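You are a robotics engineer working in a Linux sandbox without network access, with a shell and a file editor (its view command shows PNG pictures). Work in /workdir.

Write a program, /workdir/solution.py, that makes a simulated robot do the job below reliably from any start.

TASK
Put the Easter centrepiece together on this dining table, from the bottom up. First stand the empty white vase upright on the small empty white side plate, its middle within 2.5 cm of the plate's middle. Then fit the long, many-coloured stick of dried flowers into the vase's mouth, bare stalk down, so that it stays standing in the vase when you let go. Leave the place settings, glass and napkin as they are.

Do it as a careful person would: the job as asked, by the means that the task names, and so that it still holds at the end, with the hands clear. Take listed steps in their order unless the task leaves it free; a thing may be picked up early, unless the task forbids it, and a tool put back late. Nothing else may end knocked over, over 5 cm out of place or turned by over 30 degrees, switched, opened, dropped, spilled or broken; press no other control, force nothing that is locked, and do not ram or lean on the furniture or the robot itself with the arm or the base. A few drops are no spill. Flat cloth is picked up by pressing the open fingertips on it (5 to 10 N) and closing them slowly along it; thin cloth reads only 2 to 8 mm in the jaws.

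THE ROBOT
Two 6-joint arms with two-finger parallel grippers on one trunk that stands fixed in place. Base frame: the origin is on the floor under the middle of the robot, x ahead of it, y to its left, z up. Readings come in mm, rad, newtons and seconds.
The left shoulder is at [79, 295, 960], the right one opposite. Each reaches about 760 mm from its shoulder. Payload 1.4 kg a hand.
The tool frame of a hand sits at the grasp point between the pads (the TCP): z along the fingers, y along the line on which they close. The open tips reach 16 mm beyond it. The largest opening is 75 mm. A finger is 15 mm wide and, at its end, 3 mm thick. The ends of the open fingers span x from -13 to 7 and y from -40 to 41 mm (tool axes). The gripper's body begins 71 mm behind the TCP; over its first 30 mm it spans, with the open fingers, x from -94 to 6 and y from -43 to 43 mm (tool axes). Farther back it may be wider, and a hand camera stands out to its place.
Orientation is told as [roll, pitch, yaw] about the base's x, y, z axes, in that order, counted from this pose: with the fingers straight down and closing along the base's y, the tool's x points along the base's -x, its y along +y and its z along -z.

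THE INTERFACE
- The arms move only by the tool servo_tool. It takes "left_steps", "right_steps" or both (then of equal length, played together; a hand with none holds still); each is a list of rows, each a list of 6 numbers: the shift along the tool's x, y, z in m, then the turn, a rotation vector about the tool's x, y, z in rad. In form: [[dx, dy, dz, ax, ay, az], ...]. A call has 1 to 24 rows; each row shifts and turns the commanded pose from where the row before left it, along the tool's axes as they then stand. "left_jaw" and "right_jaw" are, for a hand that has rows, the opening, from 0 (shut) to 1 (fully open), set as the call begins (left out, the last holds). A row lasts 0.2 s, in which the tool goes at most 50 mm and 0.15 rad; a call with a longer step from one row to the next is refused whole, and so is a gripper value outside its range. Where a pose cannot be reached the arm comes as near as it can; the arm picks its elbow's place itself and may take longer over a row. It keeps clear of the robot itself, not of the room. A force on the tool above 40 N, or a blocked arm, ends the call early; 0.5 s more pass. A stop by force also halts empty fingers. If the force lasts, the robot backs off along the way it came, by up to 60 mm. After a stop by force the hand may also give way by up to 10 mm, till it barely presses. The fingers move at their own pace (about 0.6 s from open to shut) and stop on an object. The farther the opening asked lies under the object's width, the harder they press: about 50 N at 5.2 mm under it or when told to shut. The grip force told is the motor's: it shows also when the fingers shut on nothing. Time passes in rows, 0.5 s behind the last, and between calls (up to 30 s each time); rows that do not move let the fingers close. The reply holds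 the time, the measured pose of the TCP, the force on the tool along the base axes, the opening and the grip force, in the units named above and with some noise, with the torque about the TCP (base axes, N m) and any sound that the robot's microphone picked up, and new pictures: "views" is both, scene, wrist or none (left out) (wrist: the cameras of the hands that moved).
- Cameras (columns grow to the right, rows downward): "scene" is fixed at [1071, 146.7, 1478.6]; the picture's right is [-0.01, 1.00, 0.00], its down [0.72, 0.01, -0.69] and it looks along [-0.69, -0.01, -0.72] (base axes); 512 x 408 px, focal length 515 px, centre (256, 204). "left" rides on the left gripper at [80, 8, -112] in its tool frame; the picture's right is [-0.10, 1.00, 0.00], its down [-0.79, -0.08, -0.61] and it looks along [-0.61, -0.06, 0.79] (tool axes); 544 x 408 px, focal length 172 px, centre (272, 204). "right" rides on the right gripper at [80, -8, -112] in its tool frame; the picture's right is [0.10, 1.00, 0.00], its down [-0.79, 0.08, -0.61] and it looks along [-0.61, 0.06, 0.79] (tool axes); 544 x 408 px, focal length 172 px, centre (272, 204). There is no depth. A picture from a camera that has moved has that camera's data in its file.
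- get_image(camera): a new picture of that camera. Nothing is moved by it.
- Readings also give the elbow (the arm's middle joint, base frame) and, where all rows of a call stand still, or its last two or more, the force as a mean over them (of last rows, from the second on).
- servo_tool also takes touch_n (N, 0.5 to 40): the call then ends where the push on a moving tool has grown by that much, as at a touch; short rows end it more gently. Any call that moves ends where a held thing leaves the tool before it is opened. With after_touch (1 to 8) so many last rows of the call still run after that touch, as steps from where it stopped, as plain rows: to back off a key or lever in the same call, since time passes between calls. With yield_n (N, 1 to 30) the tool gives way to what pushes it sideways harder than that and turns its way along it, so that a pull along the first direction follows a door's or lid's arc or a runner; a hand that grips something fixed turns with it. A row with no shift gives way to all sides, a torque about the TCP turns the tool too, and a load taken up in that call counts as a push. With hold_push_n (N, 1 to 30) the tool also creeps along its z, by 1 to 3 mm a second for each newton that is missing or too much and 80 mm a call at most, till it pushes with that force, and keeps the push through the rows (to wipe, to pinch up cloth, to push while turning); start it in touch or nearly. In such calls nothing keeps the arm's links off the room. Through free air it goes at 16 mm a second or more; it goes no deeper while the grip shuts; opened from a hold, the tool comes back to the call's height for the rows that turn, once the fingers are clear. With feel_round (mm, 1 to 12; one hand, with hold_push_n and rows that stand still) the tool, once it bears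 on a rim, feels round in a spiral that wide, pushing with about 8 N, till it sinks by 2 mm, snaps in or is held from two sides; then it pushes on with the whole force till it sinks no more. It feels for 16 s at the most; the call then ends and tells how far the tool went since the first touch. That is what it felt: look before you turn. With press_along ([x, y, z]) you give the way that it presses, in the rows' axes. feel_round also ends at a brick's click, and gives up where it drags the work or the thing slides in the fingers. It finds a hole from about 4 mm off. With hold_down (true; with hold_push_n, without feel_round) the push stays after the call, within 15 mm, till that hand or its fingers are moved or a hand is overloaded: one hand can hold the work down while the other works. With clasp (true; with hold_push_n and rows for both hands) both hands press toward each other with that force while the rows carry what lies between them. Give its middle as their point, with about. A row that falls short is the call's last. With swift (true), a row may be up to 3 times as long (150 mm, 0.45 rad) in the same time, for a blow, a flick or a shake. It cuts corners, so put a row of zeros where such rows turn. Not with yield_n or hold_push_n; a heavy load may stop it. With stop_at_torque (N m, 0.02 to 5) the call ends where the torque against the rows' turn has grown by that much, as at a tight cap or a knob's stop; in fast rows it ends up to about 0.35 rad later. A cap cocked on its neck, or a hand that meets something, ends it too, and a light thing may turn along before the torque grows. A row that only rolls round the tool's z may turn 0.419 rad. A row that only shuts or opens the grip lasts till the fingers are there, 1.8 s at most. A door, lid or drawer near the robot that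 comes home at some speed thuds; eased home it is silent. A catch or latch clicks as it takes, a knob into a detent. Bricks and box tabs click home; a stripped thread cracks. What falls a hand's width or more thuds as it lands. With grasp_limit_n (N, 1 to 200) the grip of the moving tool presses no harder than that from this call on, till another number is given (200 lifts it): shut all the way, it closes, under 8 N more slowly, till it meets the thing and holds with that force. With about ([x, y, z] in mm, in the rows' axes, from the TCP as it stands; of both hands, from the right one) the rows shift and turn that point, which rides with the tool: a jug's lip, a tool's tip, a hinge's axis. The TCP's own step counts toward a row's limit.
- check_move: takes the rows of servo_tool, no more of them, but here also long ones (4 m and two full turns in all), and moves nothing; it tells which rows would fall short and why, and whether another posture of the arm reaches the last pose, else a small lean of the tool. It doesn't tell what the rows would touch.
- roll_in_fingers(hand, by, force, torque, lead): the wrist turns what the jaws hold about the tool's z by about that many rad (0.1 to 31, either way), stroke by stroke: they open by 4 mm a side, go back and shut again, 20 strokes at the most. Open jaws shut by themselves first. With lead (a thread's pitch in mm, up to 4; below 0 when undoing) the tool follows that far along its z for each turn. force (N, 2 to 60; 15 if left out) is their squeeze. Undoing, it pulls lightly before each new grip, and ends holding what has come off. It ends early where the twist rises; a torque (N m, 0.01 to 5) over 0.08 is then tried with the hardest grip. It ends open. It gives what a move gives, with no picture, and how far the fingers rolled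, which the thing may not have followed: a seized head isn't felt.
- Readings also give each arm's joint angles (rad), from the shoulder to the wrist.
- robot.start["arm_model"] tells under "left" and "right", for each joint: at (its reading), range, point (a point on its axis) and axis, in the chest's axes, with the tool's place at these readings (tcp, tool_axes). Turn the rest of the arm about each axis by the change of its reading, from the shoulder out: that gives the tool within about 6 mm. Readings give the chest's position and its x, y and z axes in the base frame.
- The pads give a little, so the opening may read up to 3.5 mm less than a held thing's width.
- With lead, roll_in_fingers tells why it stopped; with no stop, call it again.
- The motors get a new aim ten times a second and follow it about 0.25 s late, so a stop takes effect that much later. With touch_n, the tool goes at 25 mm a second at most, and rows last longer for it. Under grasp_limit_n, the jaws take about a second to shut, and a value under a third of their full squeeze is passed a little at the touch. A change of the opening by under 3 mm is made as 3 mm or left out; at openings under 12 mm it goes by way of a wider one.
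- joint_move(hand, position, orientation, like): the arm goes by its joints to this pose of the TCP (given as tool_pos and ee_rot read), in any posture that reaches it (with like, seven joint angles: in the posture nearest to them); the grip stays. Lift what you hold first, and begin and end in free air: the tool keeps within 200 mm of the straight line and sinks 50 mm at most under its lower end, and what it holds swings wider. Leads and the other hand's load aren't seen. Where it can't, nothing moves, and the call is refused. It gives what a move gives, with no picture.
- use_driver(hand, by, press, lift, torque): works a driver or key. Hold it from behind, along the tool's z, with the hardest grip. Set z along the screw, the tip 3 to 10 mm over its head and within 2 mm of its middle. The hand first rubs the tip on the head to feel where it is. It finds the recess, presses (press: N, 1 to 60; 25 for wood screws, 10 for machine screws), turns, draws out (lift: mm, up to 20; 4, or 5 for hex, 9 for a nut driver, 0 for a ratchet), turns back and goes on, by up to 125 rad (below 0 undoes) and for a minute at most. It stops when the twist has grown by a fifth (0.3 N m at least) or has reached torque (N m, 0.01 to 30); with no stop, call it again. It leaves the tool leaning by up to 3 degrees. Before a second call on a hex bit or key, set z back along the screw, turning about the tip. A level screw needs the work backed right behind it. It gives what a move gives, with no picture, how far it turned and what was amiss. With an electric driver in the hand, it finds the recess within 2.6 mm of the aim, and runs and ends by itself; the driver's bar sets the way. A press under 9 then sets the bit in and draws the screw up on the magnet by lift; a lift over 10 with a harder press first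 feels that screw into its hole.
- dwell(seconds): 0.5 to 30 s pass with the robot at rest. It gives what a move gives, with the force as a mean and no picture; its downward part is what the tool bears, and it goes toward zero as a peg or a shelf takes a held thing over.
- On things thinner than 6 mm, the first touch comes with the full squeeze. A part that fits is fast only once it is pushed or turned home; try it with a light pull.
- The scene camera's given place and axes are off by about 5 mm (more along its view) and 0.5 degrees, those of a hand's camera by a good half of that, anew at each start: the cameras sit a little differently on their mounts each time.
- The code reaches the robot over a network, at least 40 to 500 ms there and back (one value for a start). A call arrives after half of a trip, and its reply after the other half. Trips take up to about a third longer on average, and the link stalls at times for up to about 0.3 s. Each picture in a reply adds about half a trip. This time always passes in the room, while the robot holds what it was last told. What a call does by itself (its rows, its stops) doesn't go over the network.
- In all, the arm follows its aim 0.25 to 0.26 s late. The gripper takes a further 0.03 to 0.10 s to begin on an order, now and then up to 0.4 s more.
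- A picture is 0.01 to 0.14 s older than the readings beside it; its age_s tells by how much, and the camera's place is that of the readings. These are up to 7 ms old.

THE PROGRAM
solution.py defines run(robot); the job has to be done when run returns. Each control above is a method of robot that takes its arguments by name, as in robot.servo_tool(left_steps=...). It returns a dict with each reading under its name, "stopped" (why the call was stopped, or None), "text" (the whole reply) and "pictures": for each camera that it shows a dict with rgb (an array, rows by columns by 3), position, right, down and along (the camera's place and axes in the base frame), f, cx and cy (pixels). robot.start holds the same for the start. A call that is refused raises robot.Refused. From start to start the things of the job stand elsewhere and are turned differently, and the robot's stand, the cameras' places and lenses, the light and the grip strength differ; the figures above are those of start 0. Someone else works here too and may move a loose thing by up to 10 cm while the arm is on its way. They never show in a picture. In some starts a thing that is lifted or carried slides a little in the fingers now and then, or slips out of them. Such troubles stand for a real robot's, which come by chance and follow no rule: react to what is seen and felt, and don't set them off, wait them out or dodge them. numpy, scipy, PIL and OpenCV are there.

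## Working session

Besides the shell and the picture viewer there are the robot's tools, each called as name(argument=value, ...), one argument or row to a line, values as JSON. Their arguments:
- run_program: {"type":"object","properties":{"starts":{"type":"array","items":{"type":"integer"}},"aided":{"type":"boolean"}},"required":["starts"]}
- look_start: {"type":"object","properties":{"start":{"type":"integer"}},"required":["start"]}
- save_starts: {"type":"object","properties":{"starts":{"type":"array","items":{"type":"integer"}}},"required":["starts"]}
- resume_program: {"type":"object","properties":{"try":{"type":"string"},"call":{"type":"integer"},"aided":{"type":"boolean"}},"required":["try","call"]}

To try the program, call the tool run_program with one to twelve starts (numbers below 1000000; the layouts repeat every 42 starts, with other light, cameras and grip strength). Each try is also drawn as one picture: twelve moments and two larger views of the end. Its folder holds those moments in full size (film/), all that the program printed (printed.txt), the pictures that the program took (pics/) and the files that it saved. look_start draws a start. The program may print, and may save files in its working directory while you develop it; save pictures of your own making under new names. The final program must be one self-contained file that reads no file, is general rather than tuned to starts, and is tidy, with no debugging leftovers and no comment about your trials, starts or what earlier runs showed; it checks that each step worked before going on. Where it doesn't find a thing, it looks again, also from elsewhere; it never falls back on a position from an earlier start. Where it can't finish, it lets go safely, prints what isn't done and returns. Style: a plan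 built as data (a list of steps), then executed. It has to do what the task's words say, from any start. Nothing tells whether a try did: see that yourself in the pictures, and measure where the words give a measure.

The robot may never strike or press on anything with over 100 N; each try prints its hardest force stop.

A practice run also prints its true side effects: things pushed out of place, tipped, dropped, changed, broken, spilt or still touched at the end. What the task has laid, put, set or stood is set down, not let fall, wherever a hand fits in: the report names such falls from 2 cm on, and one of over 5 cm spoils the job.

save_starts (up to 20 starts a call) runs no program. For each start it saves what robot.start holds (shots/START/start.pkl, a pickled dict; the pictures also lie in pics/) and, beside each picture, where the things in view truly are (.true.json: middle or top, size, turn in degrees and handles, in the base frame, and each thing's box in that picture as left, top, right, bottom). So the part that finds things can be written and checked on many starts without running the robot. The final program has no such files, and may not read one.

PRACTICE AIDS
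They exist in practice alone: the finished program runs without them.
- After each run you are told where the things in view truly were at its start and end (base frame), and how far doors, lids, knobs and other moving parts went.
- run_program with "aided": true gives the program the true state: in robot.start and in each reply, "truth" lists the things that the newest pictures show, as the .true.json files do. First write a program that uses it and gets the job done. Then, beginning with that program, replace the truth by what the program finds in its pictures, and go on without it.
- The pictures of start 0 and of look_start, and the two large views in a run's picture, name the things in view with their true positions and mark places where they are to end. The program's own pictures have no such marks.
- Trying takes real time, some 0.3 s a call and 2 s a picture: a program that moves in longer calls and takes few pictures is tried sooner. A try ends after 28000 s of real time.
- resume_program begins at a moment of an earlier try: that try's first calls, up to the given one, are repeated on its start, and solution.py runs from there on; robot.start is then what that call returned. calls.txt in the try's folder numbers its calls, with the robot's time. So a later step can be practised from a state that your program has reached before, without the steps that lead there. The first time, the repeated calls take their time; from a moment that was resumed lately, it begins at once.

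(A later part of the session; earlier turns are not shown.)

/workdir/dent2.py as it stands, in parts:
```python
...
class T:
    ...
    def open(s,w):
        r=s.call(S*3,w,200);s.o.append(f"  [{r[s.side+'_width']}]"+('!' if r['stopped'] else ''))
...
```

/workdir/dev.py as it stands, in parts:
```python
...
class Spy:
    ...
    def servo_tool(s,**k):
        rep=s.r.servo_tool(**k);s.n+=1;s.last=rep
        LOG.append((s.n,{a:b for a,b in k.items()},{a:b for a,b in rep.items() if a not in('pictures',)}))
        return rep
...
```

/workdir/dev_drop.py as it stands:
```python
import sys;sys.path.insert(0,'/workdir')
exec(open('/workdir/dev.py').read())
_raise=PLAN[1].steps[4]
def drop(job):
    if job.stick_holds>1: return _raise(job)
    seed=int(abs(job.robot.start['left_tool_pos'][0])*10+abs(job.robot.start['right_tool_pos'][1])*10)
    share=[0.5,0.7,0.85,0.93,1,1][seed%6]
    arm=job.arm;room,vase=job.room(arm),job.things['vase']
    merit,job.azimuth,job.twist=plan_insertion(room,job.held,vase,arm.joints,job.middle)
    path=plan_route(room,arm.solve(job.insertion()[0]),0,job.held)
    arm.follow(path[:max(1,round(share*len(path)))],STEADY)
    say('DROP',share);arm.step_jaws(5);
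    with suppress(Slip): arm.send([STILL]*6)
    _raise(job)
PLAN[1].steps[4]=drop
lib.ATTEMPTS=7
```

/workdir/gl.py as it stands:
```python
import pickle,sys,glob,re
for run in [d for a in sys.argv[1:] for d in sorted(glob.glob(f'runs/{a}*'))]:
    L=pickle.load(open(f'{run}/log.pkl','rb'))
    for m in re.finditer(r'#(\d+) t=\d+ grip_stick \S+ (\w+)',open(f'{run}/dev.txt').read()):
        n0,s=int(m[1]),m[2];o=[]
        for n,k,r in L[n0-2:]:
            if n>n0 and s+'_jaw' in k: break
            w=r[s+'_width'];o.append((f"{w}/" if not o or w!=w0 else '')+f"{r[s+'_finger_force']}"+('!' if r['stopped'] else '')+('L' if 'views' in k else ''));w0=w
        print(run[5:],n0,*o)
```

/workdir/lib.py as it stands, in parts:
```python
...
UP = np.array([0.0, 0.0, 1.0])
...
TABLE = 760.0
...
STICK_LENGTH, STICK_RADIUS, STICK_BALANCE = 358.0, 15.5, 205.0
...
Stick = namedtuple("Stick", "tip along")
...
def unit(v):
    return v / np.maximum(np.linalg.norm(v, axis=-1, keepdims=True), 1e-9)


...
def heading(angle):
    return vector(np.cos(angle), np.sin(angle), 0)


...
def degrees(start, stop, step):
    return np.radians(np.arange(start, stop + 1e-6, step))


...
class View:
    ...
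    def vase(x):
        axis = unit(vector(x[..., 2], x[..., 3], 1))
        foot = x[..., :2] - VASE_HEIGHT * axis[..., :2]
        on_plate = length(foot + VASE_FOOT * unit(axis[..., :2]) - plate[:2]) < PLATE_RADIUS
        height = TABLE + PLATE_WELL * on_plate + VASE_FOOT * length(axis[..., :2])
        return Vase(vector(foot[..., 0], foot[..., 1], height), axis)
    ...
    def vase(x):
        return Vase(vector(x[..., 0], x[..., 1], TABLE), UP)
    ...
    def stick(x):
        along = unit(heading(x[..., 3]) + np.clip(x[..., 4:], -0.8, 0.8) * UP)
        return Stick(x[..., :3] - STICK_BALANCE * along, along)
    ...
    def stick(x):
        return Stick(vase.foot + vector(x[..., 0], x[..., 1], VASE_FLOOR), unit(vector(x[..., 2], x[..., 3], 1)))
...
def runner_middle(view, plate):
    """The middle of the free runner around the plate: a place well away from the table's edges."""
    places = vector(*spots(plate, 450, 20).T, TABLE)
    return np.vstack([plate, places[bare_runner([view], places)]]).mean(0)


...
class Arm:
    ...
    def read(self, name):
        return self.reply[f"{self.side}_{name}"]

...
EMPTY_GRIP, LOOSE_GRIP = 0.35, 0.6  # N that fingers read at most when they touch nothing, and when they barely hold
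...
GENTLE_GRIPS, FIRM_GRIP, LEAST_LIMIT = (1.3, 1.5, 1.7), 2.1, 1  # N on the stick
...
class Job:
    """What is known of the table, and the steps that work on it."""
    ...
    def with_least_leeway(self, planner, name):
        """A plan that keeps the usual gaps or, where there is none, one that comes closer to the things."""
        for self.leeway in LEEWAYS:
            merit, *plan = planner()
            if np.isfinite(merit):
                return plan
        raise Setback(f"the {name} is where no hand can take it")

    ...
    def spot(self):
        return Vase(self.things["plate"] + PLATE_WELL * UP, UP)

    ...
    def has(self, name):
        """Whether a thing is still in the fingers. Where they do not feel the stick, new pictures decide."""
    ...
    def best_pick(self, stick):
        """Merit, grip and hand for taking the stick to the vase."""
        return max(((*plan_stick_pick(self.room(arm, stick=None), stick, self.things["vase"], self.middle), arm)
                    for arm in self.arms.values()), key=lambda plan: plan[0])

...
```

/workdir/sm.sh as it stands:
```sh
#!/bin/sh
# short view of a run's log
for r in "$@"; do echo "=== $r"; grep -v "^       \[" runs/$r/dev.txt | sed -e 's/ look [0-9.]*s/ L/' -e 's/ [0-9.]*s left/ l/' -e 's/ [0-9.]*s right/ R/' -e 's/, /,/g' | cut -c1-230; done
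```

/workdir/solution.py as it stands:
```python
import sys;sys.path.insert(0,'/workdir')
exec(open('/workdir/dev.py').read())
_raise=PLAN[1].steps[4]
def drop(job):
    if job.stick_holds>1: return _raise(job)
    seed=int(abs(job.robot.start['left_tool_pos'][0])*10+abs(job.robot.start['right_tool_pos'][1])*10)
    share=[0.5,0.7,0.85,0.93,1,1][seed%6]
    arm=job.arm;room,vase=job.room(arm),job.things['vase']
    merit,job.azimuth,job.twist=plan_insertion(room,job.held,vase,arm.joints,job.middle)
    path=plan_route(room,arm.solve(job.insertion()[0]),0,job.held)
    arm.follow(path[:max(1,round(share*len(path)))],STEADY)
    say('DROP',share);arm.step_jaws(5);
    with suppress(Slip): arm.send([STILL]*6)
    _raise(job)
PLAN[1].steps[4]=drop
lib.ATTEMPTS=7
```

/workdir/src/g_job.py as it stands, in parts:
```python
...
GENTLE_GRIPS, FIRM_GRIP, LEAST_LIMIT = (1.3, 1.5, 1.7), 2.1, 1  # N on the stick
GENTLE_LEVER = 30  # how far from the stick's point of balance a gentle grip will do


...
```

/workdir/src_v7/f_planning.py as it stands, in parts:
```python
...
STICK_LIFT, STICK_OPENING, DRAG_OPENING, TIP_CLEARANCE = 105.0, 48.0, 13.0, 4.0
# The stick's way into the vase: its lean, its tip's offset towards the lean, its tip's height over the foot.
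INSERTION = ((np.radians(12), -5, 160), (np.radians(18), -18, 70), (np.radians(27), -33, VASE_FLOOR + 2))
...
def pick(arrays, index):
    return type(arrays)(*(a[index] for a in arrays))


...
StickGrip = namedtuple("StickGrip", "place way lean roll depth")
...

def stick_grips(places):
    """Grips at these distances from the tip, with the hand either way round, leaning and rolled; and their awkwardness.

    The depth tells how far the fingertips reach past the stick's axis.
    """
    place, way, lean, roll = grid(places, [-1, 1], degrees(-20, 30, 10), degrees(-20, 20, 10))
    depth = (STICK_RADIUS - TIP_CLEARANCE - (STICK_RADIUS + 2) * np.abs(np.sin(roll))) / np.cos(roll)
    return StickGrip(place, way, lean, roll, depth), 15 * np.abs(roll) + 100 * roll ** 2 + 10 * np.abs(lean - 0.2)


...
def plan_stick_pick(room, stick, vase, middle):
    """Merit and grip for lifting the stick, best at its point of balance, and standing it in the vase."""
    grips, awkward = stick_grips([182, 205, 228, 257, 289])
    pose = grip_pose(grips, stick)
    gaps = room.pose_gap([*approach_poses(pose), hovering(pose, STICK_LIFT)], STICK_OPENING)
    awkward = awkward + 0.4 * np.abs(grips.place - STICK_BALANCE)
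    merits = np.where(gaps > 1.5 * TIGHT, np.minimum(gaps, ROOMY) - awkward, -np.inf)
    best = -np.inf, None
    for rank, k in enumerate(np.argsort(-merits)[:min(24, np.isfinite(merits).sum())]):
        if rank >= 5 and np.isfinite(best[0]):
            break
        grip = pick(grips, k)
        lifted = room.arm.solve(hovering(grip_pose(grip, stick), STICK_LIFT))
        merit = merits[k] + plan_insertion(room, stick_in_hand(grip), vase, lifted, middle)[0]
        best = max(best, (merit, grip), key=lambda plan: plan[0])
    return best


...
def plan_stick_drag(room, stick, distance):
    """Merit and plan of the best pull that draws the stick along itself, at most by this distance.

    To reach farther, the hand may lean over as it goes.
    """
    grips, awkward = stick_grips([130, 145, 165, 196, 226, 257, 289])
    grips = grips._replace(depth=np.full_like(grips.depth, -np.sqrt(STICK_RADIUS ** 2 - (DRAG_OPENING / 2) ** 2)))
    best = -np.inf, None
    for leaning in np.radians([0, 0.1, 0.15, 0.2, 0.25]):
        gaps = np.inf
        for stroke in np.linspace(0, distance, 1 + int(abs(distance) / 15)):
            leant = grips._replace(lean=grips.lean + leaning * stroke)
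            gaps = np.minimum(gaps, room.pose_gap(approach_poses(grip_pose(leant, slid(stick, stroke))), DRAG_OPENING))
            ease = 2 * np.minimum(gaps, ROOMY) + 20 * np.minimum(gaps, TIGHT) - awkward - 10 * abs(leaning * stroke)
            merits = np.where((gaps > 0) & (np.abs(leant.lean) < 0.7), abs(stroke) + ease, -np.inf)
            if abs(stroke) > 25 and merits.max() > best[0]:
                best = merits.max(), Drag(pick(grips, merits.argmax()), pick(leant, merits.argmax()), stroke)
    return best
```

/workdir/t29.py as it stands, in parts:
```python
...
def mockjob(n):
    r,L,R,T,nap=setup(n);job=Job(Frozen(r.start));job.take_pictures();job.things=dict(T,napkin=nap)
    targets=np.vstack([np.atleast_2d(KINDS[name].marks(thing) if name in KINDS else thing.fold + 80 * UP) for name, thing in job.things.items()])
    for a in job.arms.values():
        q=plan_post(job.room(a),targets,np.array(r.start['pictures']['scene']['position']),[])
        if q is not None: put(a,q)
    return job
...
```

run_program(
  starts=[142,131,133,135,144,148],
  aided=true,
)

```text
start 142: the program ran to its end; ended at 222 s after 113 calls; force stops 0; side effects: none; picture: runs/108_start142/film.png
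truly, at the start (base frame, mm): vase middle [695.0, 237.0, 820.0], turned 151.0 degrees; side plate middle [488.0, -64.0, 768.0], turned 135.0 degrees; dried flower palm middle [429.0, 12.0, 775.0], turned -135.0 degrees; soup plate middle [382.0, 322.0, 784.0], turned 126.0 degrees; boiled egg half middle [395.0, 309.0, 777.0], turned 39.0 degrees; folded daffodil napkin middle [374.0, 45.0, 837.0], turned -133.0 degrees; soup spoon middle [206.0, 223.0, 766.0], turned -42.0 degrees; glass charger plate middle [382.0, 325.0, 770.0], turned -154.0 degrees; tall glass middle [352.0, 76.0, 828.0], turned 135.0 degrees; sausage slice middle [386.0, 353.0, 773.0], turned 135.0 degrees; fork middle [490.0, 498.0, 766.0], turned -48.0 degrees; fork middle [682.0, -262.0, 766.0], turned 137.0 degrees
truly, at the end (base frame, mm): vase middle [489.0, -66.0, 824.0], turned 142.0 degrees; side plate middle [488.0, -64.0, 768.0], turned 135.0 degrees; dried flower palm middle [525.0, -24.0, 925.0], turned 51.0 degrees; vase top [489.0, -66.0, 770.0], turned 142.0 degrees; boiled egg half middle [395.0, 309.0, 777.0], turned 39.0 degrees; soup plate middle [382.0, 322.0, 784.0], turned 126.0 degrees; glass charger plate middle [382.0, 325.0, 770.0], turned -154.0 degrees; sausage slice middle [386.0, 353.0, 773.0], turned 135.0 degrees; tall glass middle [352.0, 76.0, 828.0], turned 135.0 degrees; folded daffodil napkin middle [374.0, 45.0, 837.0], turned -133.0 degrees; fork middle [490.0, 498.0, 766.0], turned -48.0 degrees; soup spoon middle [206.0, 223.0, 766.0], turned -42.0 degrees; fork middle [682.0, -262.0, 766.0], turned 137.0 degrees; tall glass middle [789.0, 504.0, 828.0], turned 135.0 degrees; folded daffodil napkin middle [817.0, 485.0, 837.0], turned -140.0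 degrees
Setback: the stick has slipped out of the fingers

start 131: the program ran to its end; ended at 258 s after 130 calls; force stops 0; side effects: none; picture: runs/108_start131/film.png
truly, at the start (base frame, mm): vase middle [655.0, 260.0, 820.0], turned 23.0 degrees; side plate middle [488.0, 7.0, 768.0], turned 135.0 degrees; dried flower palm middle [429.0, 82.0, 775.0], turned -135.0 degrees; tall glass middle [352.0, 146.0, 828.0], turned 135.0 degrees; folded daffodil napkin middle [374.0, 115.0, 837.0], turned -133.0 degrees; soup spoon middle [206.0, 294.0, 766.0], turned -42.0 degrees; boiled egg half middle [395.0, 380.0, 777.0], turned 39.0 degrees; soup plate middle [382.0, 393.0, 784.0], turned 126.0 degrees; glass charger plate middle [382.0, 396.0, 770.0], turned -154.0 degrees; sausage slice middle [386.0, 424.0, 773.0], turned 135.0 degrees; fork middle [490.0, 569.0, 766.0], turned -48.0 degrees
truly, at the end (base frame, mm): vase middle [490.0, 4.0, 824.0], turned 6.0 degrees; side plate middle [488.0, 7.0, 768.0], turned 135.0 degrees; dried flower palm middle [524.0, 44.0, 926.0], turned 49.0 degrees; vase top [490.0, 4.0, 770.0], turned 6.0 degrees; boiled egg half middle [395.0, 380.0, 777.0], turned 39.0 degrees; soup plate middle [382.0, 393.0, 784.0], turned 126.0 degrees; glass charger plate middle [382.0, 396.0, 770.0], turned -154.0 degrees; sausage slice middle [386.0, 424.0, 773.0], turned 135.0 degrees; tall glass middle [352.0, 146.0, 828.0], turned 135.0 degrees; soup spoon middle [206.0, 294.0, 766.0], turned -42.0 degrees; folded daffodil napkin middle [374.0, 115.0, 837.0], turned -133.0 degrees; fork middle [490.0, 569.0, 766.0], turned -48.0 degrees; fork middle [682.0, -191.0, 766.0], turned 137.0 degrees
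Setback: the stick has slipped out of the fingers

start 133: the program ran to its end; ended at 263 s after 116 calls; force stops 0; side effects: none; picture: runs/108_start133/film.png
truly, at the start (base frame, mm): vase middle [654.0, 189.0, 820.0], turned -152.0 degrees; side plate middle [488.0, -64.0, 768.0], turned 135.0 degrees; dried flower palm middle [429.0, 12.0, 775.0], turned -135.0 degrees; tall glass middle [352.0, 76.0, 828.0], turned 135.0 degrees; boiled egg half middle [395.0, 309.0, 777.0], turned 39.0 degrees; soup plate middle [382.0, 322.0, 784.0], turned 126.0 degrees; folded daffodil napkin middle [374.0, 45.0, 837.0], turned -133.0 degrees; soup spoon middle [206.0, 223.0, 766.0], turned -42.0 degrees; glass charger plate middle [382.0, 325.0, 770.0], turned -154.0 degrees; sausage slice middle [386.0, 353.0, 773.0], turned 135.0 degrees; fork middle [490.0, 498.0, 766.0], turned -48.0 degrees
truly, at the end (base frame, mm): vase middle [491.0, -64.0, 824.0], turned -171.0 degrees; side plate middle [488.0, -64.0, 768.0], turned 135.0 degrees; dried flower palm middle [543.0, -55.0, 926.0], turned 11.0 degrees; vase top [491.0, -64.0, 770.0], turned -171.0 degrees; boiled egg half middle [395.0, 309.0, 777.0], turned 39.0 degrees; soup plate middle [382.0, 322.0, 784.0], turned 126.0 degrees; glass charger plate middle [382.0, 325.0, 770.0], turned -154.0 degrees; sausage slice middle [386.0, 353.0, 773.0], turned 135.0 degrees; tall glass middle [352.0, 76.0, 828.0], turned 135.0 degrees; folded daffodil napkin middle [374.0, 45.0, 837.0], turned -133.0 degrees; fork middle [490.0, 498.0, 766.0], turned -48.0 degrees; soup spoon middle [206.0, 223.0, 766.0], turned -42.0 degrees; fork middle [682.0, -262.0, 766.0], turned 137.0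 degrees; tall glass middle [789.0, 504.0, 828.0], turned 135.0 degrees
Setback: the stick has slipped out of the fingers

start 135: the program ran to its end; ended at 321 s after 138 calls; force stops 0; side effects: none; picture: runs/108_start135/film.png
truly, at the start (base frame, mm): vase middle [724.0, 187.0, 820.0], turned 48.0 degrees; side plate middle [559.0, -64.0, 768.0], turned 135.0 degrees; dried flower palm middle [500.0, 12.0, 775.0], turned -135.0 degrees; soup spoon middle [277.0, 223.0, 766.0], turned -42.0 degrees; tall glass middle [423.0, 76.0, 828.0], turned 135.0 degrees; soup plate middle [452.0, 322.0, 784.0], turned 126.0 degrees; folded daffodil napkin middle [444.0, 45.0, 837.0], turned -133.0 degrees; boiled egg half middle [466.0, 309.0, 777.0], turned 39.0 degrees; glass charger plate middle [453.0, 325.0, 770.0], turned -154.0 degrees; sausage slice middle [457.0, 353.0, 773.0], turned 135.0 degrees; fork middle [561.0, 498.0, 766.0], turned -48.0 degrees
truly, at the end (base frame, mm): vase middle [562.0, -66.0, 824.0], turned 31.0 degrees; side plate middle [559.0, -64.0, 768.0], turned 134.0 degrees; dried flower palm middle [613.0, -86.0, 926.0], turned -19.0 degrees; vase top [562.0, -66.0, 770.0], turned 31.0 degrees; boiled egg half middle [466.0, 309.0, 777.0], turned 39.0 degrees; soup plate middle [452.0, 322.0, 784.0], turned 126.0 degrees; glass charger plate middle [453.0, 325.0, 770.0], turned -154.0 degrees; sausage slice middle [457.0, 353.0, 773.0], turned 135.0 degrees; tall glass middle [423.0, 76.0, 828.0], turned 135.0 degrees; soup spoon middle [277.0, 223.0, 766.0], turned -42.0 degrees; folded daffodil napkin middle [444.0, 45.0, 837.0], turned -133.0 degrees; fork middle [561.0, 498.0, 766.0], turned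 -48.0 degrees; fork middle [753.0, -262.0, 766.0], turned 137.0 degrees
Setback: stopped in row 11 (left hand): the held thing left the tool; the commanded pose is now the measured one
Setback: the stick has slipped out of the fingers

start 144: the program ran to its end; ended at 283 s after 133 calls; force stops 0; side effects: none; picture: runs/108_start144/film.png
truly, at the start (base frame, mm): vase middle [626.0, 211.0, 820.0], turned -49.0 degrees; side plate middle [453.0, -28.0, 768.0], turned 135.0 degrees; dried flower palm middle [394.0, 47.0, 775.0], turned -135.0 degrees; folded daffodil napkin middle [338.0, 80.0, 837.0], turned -133.0 degrees; tall glass middle [317.0, 111.0, 828.0], turned 135.0 degrees; boiled egg half middle [360.0, 344.0, 777.0], turned 39.0 degrees; soup plate middle [346.0, 357.0, 784.0], turned 126.0 degrees; soup spoon middle [171.0, 258.0, 766.0], turned -42.0 degrees; glass charger plate middle [346.0, 361.0, 770.0], turned -154.0 degrees; sausage slice middle [351.0, 388.0, 773.0], turned 135.0 degrees; fork middle [455.0, 534.0, 766.0], turned -48.0 degrees
truly, at the end (base frame, mm): vase middle [455.0, -31.0, 824.0], turned -70.0 degrees; side plate middle [453.0, -28.0, 768.0], turned 135.0 degrees; dried flower palm middle [492.0, 4.0, 928.0], turned 52.0 degrees; vase top [455.0, -31.0, 770.0], turned -70.0 degrees; boiled egg half middle [360.0, 344.0, 777.0], turned 39.0 degrees; soup plate middle [346.0, 357.0, 784.0], turned 126.0 degrees; glass charger plate middle [346.0, 361.0, 770.0], turned -154.0 degrees; sausage slice middle [351.0, 388.0, 773.0], turned 135.0 degrees; tall glass middle [317.0, 111.0, 828.0], turned 135.0 degrees; folded daffodil napkin middle [338.0, 80.0, 837.0], turned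 -133.0 degrees; fork middle [455.0, 534.0, 766.0], turned -48.0 degrees; soup spoon middle [171.0, 258.0, 766.0], turned -42.0 degrees; fork middle [647.0, -226.0, 766.0], turned 137.0 degrees; tall glass middle [753.0, 540.0, 828.0], turned 135.0 degrees; folded daffodil napkin middle [782.0, 520.0, 837.0], turned -140.0 degrees
Setback: the stick has slipped out of the fingers

start 148: the program ran to its end; ended at 276 s after 120 calls; force stops 0; side effects: none; picture: runs/108_start148/film.png
truly, at the start (base frame, mm): vase middle [598.0, 199.0, 820.0], turned 140.0 degrees; side plate middle [453.0, -28.0, 768.0], turned 135.0 degrees; dried flower palm middle [394.0, 47.0, 775.0], turned -135.0 degrees; tall glass middle [317.0, 111.0, 828.0], turned 135.0 degrees; folded daffodil napkin middle [338.0, 80.0, 837.0], turned -133.0 degrees; boiled egg half middle [360.0, 344.0, 777.0], turned 39.0 degrees; soup plate middle [346.0, 357.0, 784.0], turned 126.0 degrees; soup spoon middle [171.0, 258.0, 766.0], turned -42.0 degrees; glass charger plate middle [346.0, 361.0, 770.0], turned -154.0 degrees; sausage slice middle [351.0, 388.0, 773.0], turned 135.0 degrees; fork middle [455.0, 534.0, 766.0], turned -48.0 degrees
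truly, at the end (base frame, mm): vase middle [454.0, -30.0, 824.0], turned 120.0 degrees; side plate middle [453.0, -28.0, 768.0], turned 135.0 degrees; dried flower palm middle [500.0, -4.0, 926.0], turned 28.0 degrees; boiled egg half middle [360.0, 344.0, 777.0], turned 39.0 degrees; soup plate middle [346.0, 357.0, 784.0], turned 126.0 degrees; glass charger plate middle [346.0, 361.0, 770.0], turned -154.0 degrees; sausage slice middle [351.0, 388.0, 773.0], turned 135.0 degrees; tall glass middle [317.0, 111.0, 828.0], turned 135.0 degrees; folded daffodil napkin middle [338.0, 80.0, 837.0], turned -133.0 degrees; fork middle [455.0, 534.0, 766.0], turned -48.0 degrees; fork middle [647.0, -226.0, 766.0], turned 137.0 degrees; soup spoon middle [171.0, 258.0, 766.0], turned -42.0 degrees; tall glass middle [753.0, 540.0, 828.0], turned 135.0 degrees; folded daffodil napkin middle [782.0, 520.0, 837.0], turned -140.0 degrees; sausage slice middle [759.0, -22.0, 773.0], turned 135.0 degrees; soup plate middle [758.0, -49.0, 784.0], turned -70.0 degrees
Setback: the stick has slipped out of the fingers
```

```bash
cd /workdir && grep -H DROP runs/108*/dev.txt | tr '\n' ' '; python3 gl.py 108 | cut -c1-150; cat > dev_res.py <<'E'
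import sys;sys.path.insert(0,'/workdir')
exec(open('/workdir/dev.py').read())
_i=Job.__init__
def i2(s,r): _i(s,r);s.stick_holds=1
Job.__init__=i2
lib.ATTEMPTS=3
E
cp dev_res.py solution.py
```

```text
runs/108_start131/dev.txt:DROP 1 runs/108_start133/dev.txt:DROP 1 runs/108_start135/dev.txt:DROP 1 runs/108_start142/dev.txt:DROP 1 runs/108_start144/dev.txt:DROP 1 runs/108_start148/dev.txt:DROP 1 108_start131 89 29.4/1.3 1.0 0.9 1.7 1.2 1.2 1.3 1.1 0.8 1.2 1.4 1.2 1.5 1.5 1.5 1.1 1.0 1.2 1.2L 1.0 1.3 1.3 1.2 0.9 1.1
108_start133 76 30.1/1.5 1.8 30.0/0.9 1.6 1.1 1.5 1.3 1.2 1.3 0.9 0.8 1.1 1.3 0.8 1.0 1.5 1.3 0.9 1.4L 1.3 0.9 1.4 1.0 30.1/1.0 30.0/0.8
108_start135 98 29.0/1.1 1.6 1.4 1.5 1.9 0.7 1.6 1.2 1.4 1.3 1.6 1.3 1.0 1.2 1.1 1.1 1.8 1.4 1.4L 0.8 1.7 1.2 1.1 1.6 0.9
108_start142 74 29.5/1.8 1.8 1.2 1.8 1.5 1.4 1.8 1.7 2.0 1.3 1.9 1.4 1.6 0.9 2.1 0.9 1.6 1.6 1.3L 0.9 1.8 1.2 1.6 1.7 1.5
108_start144 93 29.3/1.5 1.3 1.5 1.0 1.7 1.5 1.4 1.5 1.9 1.5 1.8 1.8 2.1 2.0 1.2 1.8 1.6 1.9 1.3L 1.3 1.2 1.3 1.4 2.0 1.3
108_start148 81 29.2/1.4 1.5 1.5 1.3 1.0 1.8 1.1 1.1 2.1 1.8 1.1 1.5 1.3 1.6 2.2 1.8 2.0 1.6 1.6L 1.4 1.8 1.5 2.1 1.8 1.4
```

resume_program(
  try="106_start142",
  call=118,
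  aided=true,
)

```text
start 142: the program crashed; ended at 241 s after 0 calls; force stops 0; side effects: none; picture: runs/109_start142/film.png
truly, at the start (base frame, mm): vase middle [695.0, 237.0, 820.0], turned 151.0 degrees; side plate middle [488.0, -64.0, 768.0], turned 135.0 degrees; dried flower palm middle [429.0, 12.0, 775.0], turned -135.0 degrees; soup plate middle [382.0, 322.0, 784.0], turned 126.0 degrees; boiled egg half middle [395.0, 309.0, 777.0], turned 39.0 degrees; folded daffodil napkin middle [374.0, 45.0, 837.0], turned -133.0 degrees; soup spoon middle [206.0, 223.0, 766.0], turned -42.0 degrees; glass charger plate middle [382.0, 325.0, 770.0], turned -154.0 degrees; tall glass middle [352.0, 76.0, 828.0], turned 135.0 degrees; sausage slice middle [386.0, 353.0, 773.0], turned 135.0 degrees; fork middle [490.0, 498.0, 766.0], turned -48.0 degrees; fork middle [682.0, -262.0, 766.0], turned 137.0 degrees
truly, at the end (base frame, mm): vase middle [491.0, -66.0, 824.0], turned 141.0 degrees; side plate middle [488.0, -64.0, 768.0], turned 135.0 degrees; dried flower palm middle [639.0, 13.0, 841.0], turned 35.0 degrees; sausage slice middle [794.0, -57.0, 773.0], turned 135.0 degrees; glass charger plate middle [792.0, -85.0, 770.0], turned 118.0 degrees; soup plate middle [793.0, -84.0, 784.0], turned -70.0 degrees; folded daffodil napkin middle [374.0, 45.0, 837.0], turned -133.0 degrees; tall glass middle [352.0, 76.0, 828.0], turned 135.0 degrees; fork middle [682.0, -262.0, 766.0], turned 137.0 degrees; boiled egg half middle [395.0, 309.0, 777.0], turned 39.0 degrees; soup spoon middle [962.0, 18.0, 766.0], turned 136.0 degrees; soup plate middle [382.0, 322.0, 784.0], turned 126.0 degrees; glass charger plate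 middle [382.0, 325.0, 770.0], turned -154.0 degrees; sausage slice middle [386.0, 353.0, 773.0], turned 135.0 degrees; soup spoon middle [206.0, 223.0, 766.0], turned -42.0 degrees; fork middle [490.0, 498.0, 766.0], turned -48.0 degrees
Traceback (most recent call last):
  File "<string>", line 60, in run
  File "/workdir/lib.py", line 1691, in run
    job, pending, upset = Job(robot), PLAN, False
                          ~~~^^^^^^^
  File "solution.py", line 4, in i2
    def i2(s,r): _i(s,r);s.stick_holds=1
                 ~~^^^^^
  File "/workdir/lib.py", line 1295, in __init__
    self.arms = {side: Arm(robot, side, self.rig) for side in BASES}
                       ~~~^^^^^^^^^^^^^^^^^^^^^^^
  File "/workdir/lib.py", line 743, in __init__
    self.lens = View(side, robot.start["pictures"][side], self.aim)
                           ~~~~~~~~~~~~~~~~~~~~~~~^^^^^^
KeyError: 'left'
```

```bash
cd /workdir && cat >> dev_res.py <<'E'
_run=run
def run(robot):
    robot.start=robot.servo_tool(left_steps=[STILL],right_steps=[STILL],views='both');_run(robot)
E
cp dev_res.py solution.py; sed -i 's/^    seed=.*$/    import os;seed=len(os.listdir("\/workdir\/runs"))/; s/\[0.5,0.7,0.85,0.93,1,1\]/[0.3,0.5,0.62,0.72,0.8,0.88]/' dev_drop.py
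```

```text
(no output)
```

resume_program(
  try="106_start142",
  call=118,
  aided=true,
)

```text
start 142: the program ran to its end; ended at 291 s after 14 calls; force stops 0; side effects: none; picture: runs/110_start142/film.png
truly, at the start (base frame, mm): vase middle [695.0, 237.0, 820.0], turned 151.0 degrees; side plate middle [488.0, -64.0, 768.0], turned 135.0 degrees; dried flower palm middle [429.0, 12.0, 775.0], turned -135.0 degrees; soup plate middle [382.0, 322.0, 784.0], turned 126.0 degrees; boiled egg half middle [395.0, 309.0, 777.0], turned 39.0 degrees; folded daffodil napkin middle [374.0, 45.0, 837.0], turned -133.0 degrees; soup spoon middle [206.0, 223.0, 766.0], turned -42.0 degrees; glass charger plate middle [382.0, 325.0, 770.0], turned -154.0 degrees; tall glass middle [352.0, 76.0, 828.0], turned 135.0 degrees; sausage slice middle [386.0, 353.0, 773.0], turned 135.0 degrees; fork middle [490.0, 498.0, 766.0], turned -48.0 degrees; fork middle [682.0, -262.0, 766.0], turned 137.0 degrees
truly, at the end (base frame, mm): vase middle [491.0, -66.0, 824.0], turned 141.0 degrees; side plate middle [488.0, -64.0, 768.0], turned 135.0 degrees; dried flower palm middle [639.0, 13.0, 841.0], turned 35.0 degrees; vase top [491.0, -66.0, 770.0], turned 141.0 degrees; boiled egg half middle [395.0, 309.0, 777.0], turned 39.0 degrees; soup plate middle [382.0, 322.0, 784.0], turned 126.0 degrees; glass charger plate middle [382.0, 325.0, 770.0], turned -154.0 degrees; sausage slice middle [386.0, 353.0, 773.0], turned 135.0 degrees; tall glass middle [352.0, 76.0, 828.0], turned 135.0 degrees; folded daffodil napkin middle [374.0, 45.0, 837.0], turned -133.0 degrees; fork middle [490.0, 498.0, 766.0], turned -48.0 degrees; soup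 spoon middle [206.0, 223.0, 766.0], turned -42.0 degrees; fork middle [682.0, -262.0, 766.0], turned 137.0 degrees; tall glass middle [789.0, 504.0, 828.0], turned 135.0 degrees; folded daffodil napkin middle [817.0, 485.0, 837.0], turned -140.0 degrees; sausage slice middle [794.0, -57.0, 773.0], turned 135.0 degrees
Setback: the stick is where no hand can take it
Setback: the stick is where no hand can take it
Setback: the stick is where no hand can take it
Not done: stand the flower stick in the vase
```

```bash
cd /workdir && ./sm.sh 110_start142 | sed -e 's/plate [^|]*| //' -e 's/| vase.*//' -e 's/ q \[[^]]*\]//' | cut -c1-150 | head -40
```

```text
=== 110_start142
#1 t=243 L stick 0.81 [649,11,852] err [10,-2,11] 
#5 t=257 L stick 0.84 [640,9,842] err [1,-4,1] 
#8 t=269 L stick 0.83 [641,8,845] err [2,-5,4] 
#8 t=269 survey [391,19] 134 0.26 [0.2] [374.0,45.0,837.0] [[424,241,959],[312,-259,971]]
   SETBACK the stick is where no hand can take it
#8 t=269 back_out 0.0s
#9 t=274 L stick 0.84 [638,9,842] err [-1,-4,1] 
#11 t=282 L stick 0.84 [639,9,842] err [0,-4,1] 
#11 t=282 survey [391,19] 134 0.26 [0.2] [374.0,45.0,837.0] [[512,231,953],[312,-259,970]]
   SETBACK the stick is where no hand can take it
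#11 t=282 back_out 0.0s
#12 t=286 L stick 0.83 [639,9,843] err [0,-4,2] 
#12 t=286 survey [391,19] 134 0.26 [0.2] [374.0,45.0,837.0] [[512,231,954],[312,-259,970]]
   SETBACK the stick is where no hand can take it
#12 t=286 back_out 0.0s
#13 t=290 L stick 0.83 [640,8,843] err [1,-5,2] 
#13 t=290 survey [391,19] 134 0.26 [0.2] [374.0,45.0,837.0] [[512,231,953],[312,-259,970]]
```

```bash
cd /workdir && python3 - <<'E'
def sub(f,a,b):
    s=open(f).read();assert s.count(a)==1,(f,a,s.count(a));open(f,'w').write(s.replace(a,b))
P='src/f_planning.py'
sub(P,"def stick_grips(places):","def stick_grips(stick, places):")
sub(P,'''    The depth tells how far the fingertips reach past the stick's axis.
''','''    The depth tells how far the fingertips reach past the stick's axis; the table limits it, and so the roll.
''')
sub(P,'''degrees(-20, 30, 10), degrees(-20, 20, 10))
    depth = (STICK_RADIUS - TIP_CLEARANCE - (STICK_RADIUS + 2) * np.abs(np.sin(roll))) / np.cos(roll)
    return StickGrip(place, way, lean, roll, depth), 15 * np.abs(roll) + 100 * roll ** 2 + 10 * np.abs(lean - 0.2)
''','''degrees(-20, 30, 10), degrees(-60, 60, 10))
    height = stick.tip[2] + place * stick.along[2] - TABLE
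    depth = (height - TIP_CLEARANCE - (STICK_RADIUS + 2) * np.abs(np.sin(roll))) / np.cos(roll)
    grips = pick(StickGrip(place, way, lean, roll, np.minimum(depth, STICK_RADIUS)), depth > 5)
    return grips, 15 * np.abs(grips.roll) + 100 * grips.roll ** 2 + 10 * np.abs(grips.lean - 0.2)
''')
sub(P,"stick_grips([182,","stick_grips(stick, [182,")
sub(P,"stick_grips([130,","stick_grips(stick, [130,")
sub(P,'''    awkward = awkward + 0.4 * np.abs(grips.place - STICK_BALANCE)
''','''    lever = np.abs(grips.place - STICK_BALANCE)
    awkward = awkward + 0.4 * lever + 30 * (lever > GENTLE_LEVER)
''')
sub(P,'''# The stick's way into''','''GENTLE_LEVER = 30  # how far from the stick's point of balance a gentle grip will do
# The stick's way into''')
sub('src/g_job.py','''GENTLE_LEVER = 30  # how far from the stick's point of balance a gentle grip will do
''','')
E
sh build.sh; head -c 1500 t36.py
```

```text
from t29 import *
import lib
def gs(g): return f's{g.place} w{g.way} ln{np.degrees(g.lean):.0f} ro{np.degrees(g.roll):.0f}'
b0=lib.bare_runner
for n in map(int,sys.argv[1:]):
    lib.bare_runner=b0
    job=mockjob(n);job.things['vase']=job.spot();job.middle=runner_middle([v for v in job.views if v.camera=='scene'][0],job.things['plate']);o=[]
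    st=job.things['stick'];lib.bare_runner=lambda views,p:(p-st.tip)@st.along<280
    t0=time.time();m,dr=job.best_drags();o.append(f'{time.time()-t0:.1f}s')
    for (g,gl,D),a in dr:
        gaps=[int(job.room(a,stick=None).pose_gap(approach_poses(grip_pose(g._replace(lean=g.lean+t*(gl.lean-g.lean)),slid(job.things["stick"],t*D))),DRAG_OPENING)) for t in np.linspace(0,1,6)]
        o.append(f'| drag {D:.0f} {a.side[0]} gap {min(gaps)} {gs(g)}>{np.degrees(gl.lean):.0f}');job.things['stick']=slid(job.things['stick'],D)
    m,g,a=job.best_pick(job.things['stick'])
    if g:
        P=grip_pose(g,job.things['stick'])
        o.append(f'| pick {a.side[0]} {m:.0f} {gs(g)} gap {job.room(a,stick=None).pose_gap([*approach_poses(P),hovering(P,STICK_LIFT)],STICK_OPENING):.0f} in {job.way_inward():.0f}')
    print(n,*o,flush=True)
```

```bash
cd /workdir && cat > t61.py <<'E'
from t29 import *
import lib
for n in map(int,sys.argv[1:]):
    job=mockjob(n);v=job.things['vase']=job.spot();job.middle=runner_middle([w for w in job.views if w.camera=='scene'][0],job.things['plate']);o=[]
    for az in range(-45,136,20):
        al=unit(heading(np.radians(az))-0.43*UP);job.things['stick']=st=Stick(v.foot+146*UP,al)
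        try: g,a=job.with_least_leeway(lambda:job.best_pick(st),'s');o.append(f'{az}:{a.side[0]}{g.place}/{np.degrees(g.roll):.0f}'+'*'*(job.leeway>0))
        except Setback: o.append(f'{az}:NONE')
    print(n,np.round(v.foot[:2]),*o,flush=True)
E
(python3 t61.py 16 9 18 > o3.txt & python3 t61.py 5 6 3 > o4.txt; wait); cat o3.txt o4.txt; (python3 t36.py $(seq 0 20) > o3.txt & python3 t36.py $(seq 21 41) > o4.txt; wait); cat o3.txt o4.txt | awk '{n=gsub(/drag/,"drag"); match($0,/pick . -?[0-9]+ s[0-9]+/); printf "%s:%dx,%s; ", $1, n, substr($0,RSTART+5,RLENGTH-5)}'
```

```text
16 [488. -64.] -45:r182/30 -25:r182/50 -5:NONE 15:NONE 35:l182/-40 55:l205/-30 75:l205/-10 95:l205/0 115:l289/20 135:r289/-10
9 [559. -64.] -45:r205/50 -25:NONE -5:NONE 15:NONE 35:l182/-60 55:l205/-40 75:l205/-20 95:l205/0 115:l289/10 135:r289/-20
18 [453. -28.] -45:r205/30 -25:r182/40 -5:NONE 15:l182/-60 35:l205/-40 55:l205/-20 75:l205/-10 95:l205/0 115:l289/10 135:l289/30*
5 [488.   7.] -45:r182/30 -25:r182/50 -5:NONE 15:NONE 35:l182/-40 55:l205/-30 75:l205/-10 95:l205/0 115:l257/0 135:l289/40*
6 [350. -40.] -45:r205/10 -25:r205/30 -5:r182/40 15:l182/-30 35:l205/-20 55:l228/-10 75:l289/0 95:l289/0 115:l257/20 135:l182/0*
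3 [523. -28.] -45:r205/40 -25:r182/60 -5:NONE 15:NONE 35:l182/-50 55:l205/-30 75:l205/-20 95:l205/0 115:l289/10 135:r289/-20
0:1x,l 72 s205; 1:1x,l 75 s205; 2:1x,l 55 s205; 3:1x,l 60 s205; 4:1x,l 72 s205; 5:1x,l 55 s205; 6:1x,l 79 s205; 7:1x,l 72 s205; 8:1x,l 72 s205; 9:1x,l 52 s205; 10:1x,l 60 s205; 11:1x,l 52 s205; 12:1x,l 72 s205; 13:1x,l 72 s205; 14:1x,l 72 s205; 15:1x,l 75 s205; 16:1x,l 72 s205; 17:1x,l 75 s205; 18:1x,l 72 s205; 19:1x,l 55 s205; 20:1x,l 72 s205; 21:1x,l 72 s205; 22:1x,l 73 s205; 23:1x,l 72 s205; 24:1x,l 73 s205; 25:1x,l 72 s205; 26:1x,l 55 s205; 27:1x,l 72 s205; 28:1x,l 72 s205; 29:1x,l 73 s205; 30:1x,l 52 s205; 31:1x,l 75 s205; 32:1x,l 57 s205; 33:1x,l 75 s205; 34:1x,l 72 s205; 35:1x,l 72 s205; 36:1x,l 52 s205; 37:1x,l 72 s205; 38:1x,l 75 s205; 39:1x,l 60 s205; 40:1x,l 52 s205; 41:1x,l 52 s205; 
```

resume_program(
  try="106_start142",
  call=118,
  aided=true,
)

```text
start 142: the program ran to its end; ended at 461 s after 158 calls; force stops 0; side effects: none; picture: runs/111_start142/film.png
truly, at the start (base frame, mm): vase middle [695.0, 237.0, 820.0], turned 151.0 degrees; side plate middle [488.0, -64.0, 768.0], turned 135.0 degrees; dried flower palm middle [429.0, 12.0, 775.0], turned -135.0 degrees; soup plate middle [382.0, 322.0, 784.0], turned 126.0 degrees; boiled egg half middle [395.0, 309.0, 777.0], turned 39.0 degrees; folded daffodil napkin middle [374.0, 45.0, 837.0], turned -133.0 degrees; soup spoon middle [206.0, 223.0, 766.0], turned -42.0 degrees; glass charger plate middle [382.0, 325.0, 770.0], turned -154.0 degrees; tall glass middle [352.0, 76.0, 828.0], turned 135.0 degrees; sausage slice middle [386.0, 353.0, 773.0], turned 135.0 degrees; fork middle [490.0, 498.0, 766.0], turned -48.0 degrees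; fork middle [682.0, -262.0, 766.0], turned 137.0 degrees
truly, at the end (base frame, mm): vase middle [491.0, -66.0, 824.0], turned 141.0 degrees; side plate middle [488.0, -64.0, 768.0], turned 135.0 degrees; dried flower palm middle [533.0, -36.0, 928.0], turned 25.0 degrees; boiled egg half middle [395.0, 309.0, 777.0], turned 39.0 degrees; soup plate middle [382.0, 322.0, 784.0], turned 126.0 degrees; glass charger plate middle [382.0, 325.0, 770.0], turned -154.0 degrees; tall glass middle [352.0, 76.0, 828.0], turned 135.0 degrees; sausage slice middle [386.0, 353.0, 773.0], turned 135.0 degrees; folded daffodil napkin middle [374.0, 45.0, 837.0], turned -133.0 degrees; fork middle [490.0, 498.0, 766.0], turned -48.0 degrees; soup spoon middle [206.0, 223.0, 766.0], turned -42.0 degrees; fork middle [682.0, -262.0, 766.0], turned 137.0 degrees; tall glass middle [789.0, 504.0, 828.0], turned 135.0 degrees; folded daffodil napkin middle [817.0, 485.0, 837.0], turned -140.0 degrees; sausage slice middle [794.0, -57.0, 773.0], turned 135.0 degrees
Setback: the fingers have too little hold on the stick
```

```bash
cd /workdir && cat > sm2.sh <<'E'
#!/bin/sh
./sm.sh "$1" | sed -n "/${2:-===}/,\$p" | grep -v " survey " | sed -e 's/plate [^|]*| //' -e 's/| vase.*//' -e 's/L vase.*/L/' -e 's/ q \[[^]]*\]//' -e 's/ F \[.*//' | cut -c1-140
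E
chmod +x sm2.sh; ./sm2.sh 111_start142 | head -30; cp dev_drop.py solution.py
```

```text
=== 111_start142
#1 t=243 L stick 0.81 [649,11,852] err [10,-2,11] 
#5 t=257 L stick 0.84 [638,12,839] err [-1,-1,-2] 
#7 t=264 L stick 0.82 [642,7,846] err [3,-6,5] 
#9 t=270 L stick 0.84 [638,11,836] err [-5,1,-4] 
#13 t=277 straddle l tcp [638,13,829] miss [-2,-1,-7] w 48.0 g 0.0
       hold [171,0,-60] [-0.94,0.0,0.34] tilt 37
#52 t=314 take_hold l tcp [636,16,837] miss [-3,2,1] w 27.9 g 1.2
#52 t=314 grip_stick l tcp [636,16,837] miss [-3,2,1] w 27.9 g 1.2
   SETBACK the fingers have too little hold on the stick
#68 t=331 back_out l tcp [623,31,927] miss [0,-1,-5] w 51.7 g 0.0
#69 t=332 L stick 0.84 [642,24,836] err [-2,0,-3] 
#72 t=344 L stick 0.78 [642,21,838] err [-2,-3,-1] 
#74 t=351 L stick 0.80 [642,19,841] err [-2,-5,2] 
#76 t=356 L stick 0.80 [643,19,841] err [-1,-5,2] 
#80 t=364 straddle l tcp [661,34,827] miss [0,0,-6] w 47.7 g 0.1
       hold [193,0,-68] [-0.94,0.0,0.34] tilt 46
   SETBACK stopped in row 1 (left hand): the held thing left the tool; the commanded pose is now the measured one
#115 t=395 take_hold l tcp [662,33,831] miss [0,0,0] w 30.1 g 1.9
#115 t=395 grip_stick l tcp [662,33,831] miss [0,0,0] w 30.1 g 1.9
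#132 t=410 L
       HELD [0.78 0.   0.33] [-0.   -0.01 -0.01] [-0. -1.  0. -0.  1. -1.] s 204 w 30.1 tilt 113 [622,42,937] err [0,-3,2] 158 [853.0,1016.0
#135 t=414 lift_stick l tcp [639,58,928] miss [-1,0,-8] w 30.1 g 2.4
#138 t=424 L
       HELD [0.28 0.07 0.34] [ 0.01 -0.03  0.02] [ 4.  0. -2. -1. 13. -6.] s 209 w 30.1 tilt 10 [515,-37,1087] err [-3,0,5] 100 [902.0,1262.
#141 t=428 raise_stick_over_vase l tcp [518,-34,1117] miss [1,0,-3] w 30.1 g 1.8
#144 t=434 L
       HELD [0.27 0.15 0.33] [-0.    0.01  0.  ] [-0.  0. -1. -1.  0.  1.] s 209 w 30.1 tilt 18 [518,-48,1005] err [-1,0,3] 108 [827.0,1178.
#151 t=445 release l tcp [540,-34,958] miss [0,0,-3] w 74.5 g 0.0
#153 t=448 L stick 0.47 [531,-42,927] err [-2,-6,-1] 
```

```bash
cd /workdir && sed -i 's/np.minimum(depth, STICK_RADIUS))/np.minimum(depth, FINGERTIP + 6))/' src/f_planning.py && sh build.sh && cp dev_drop.py solution.py
```

```text
(no output)
```

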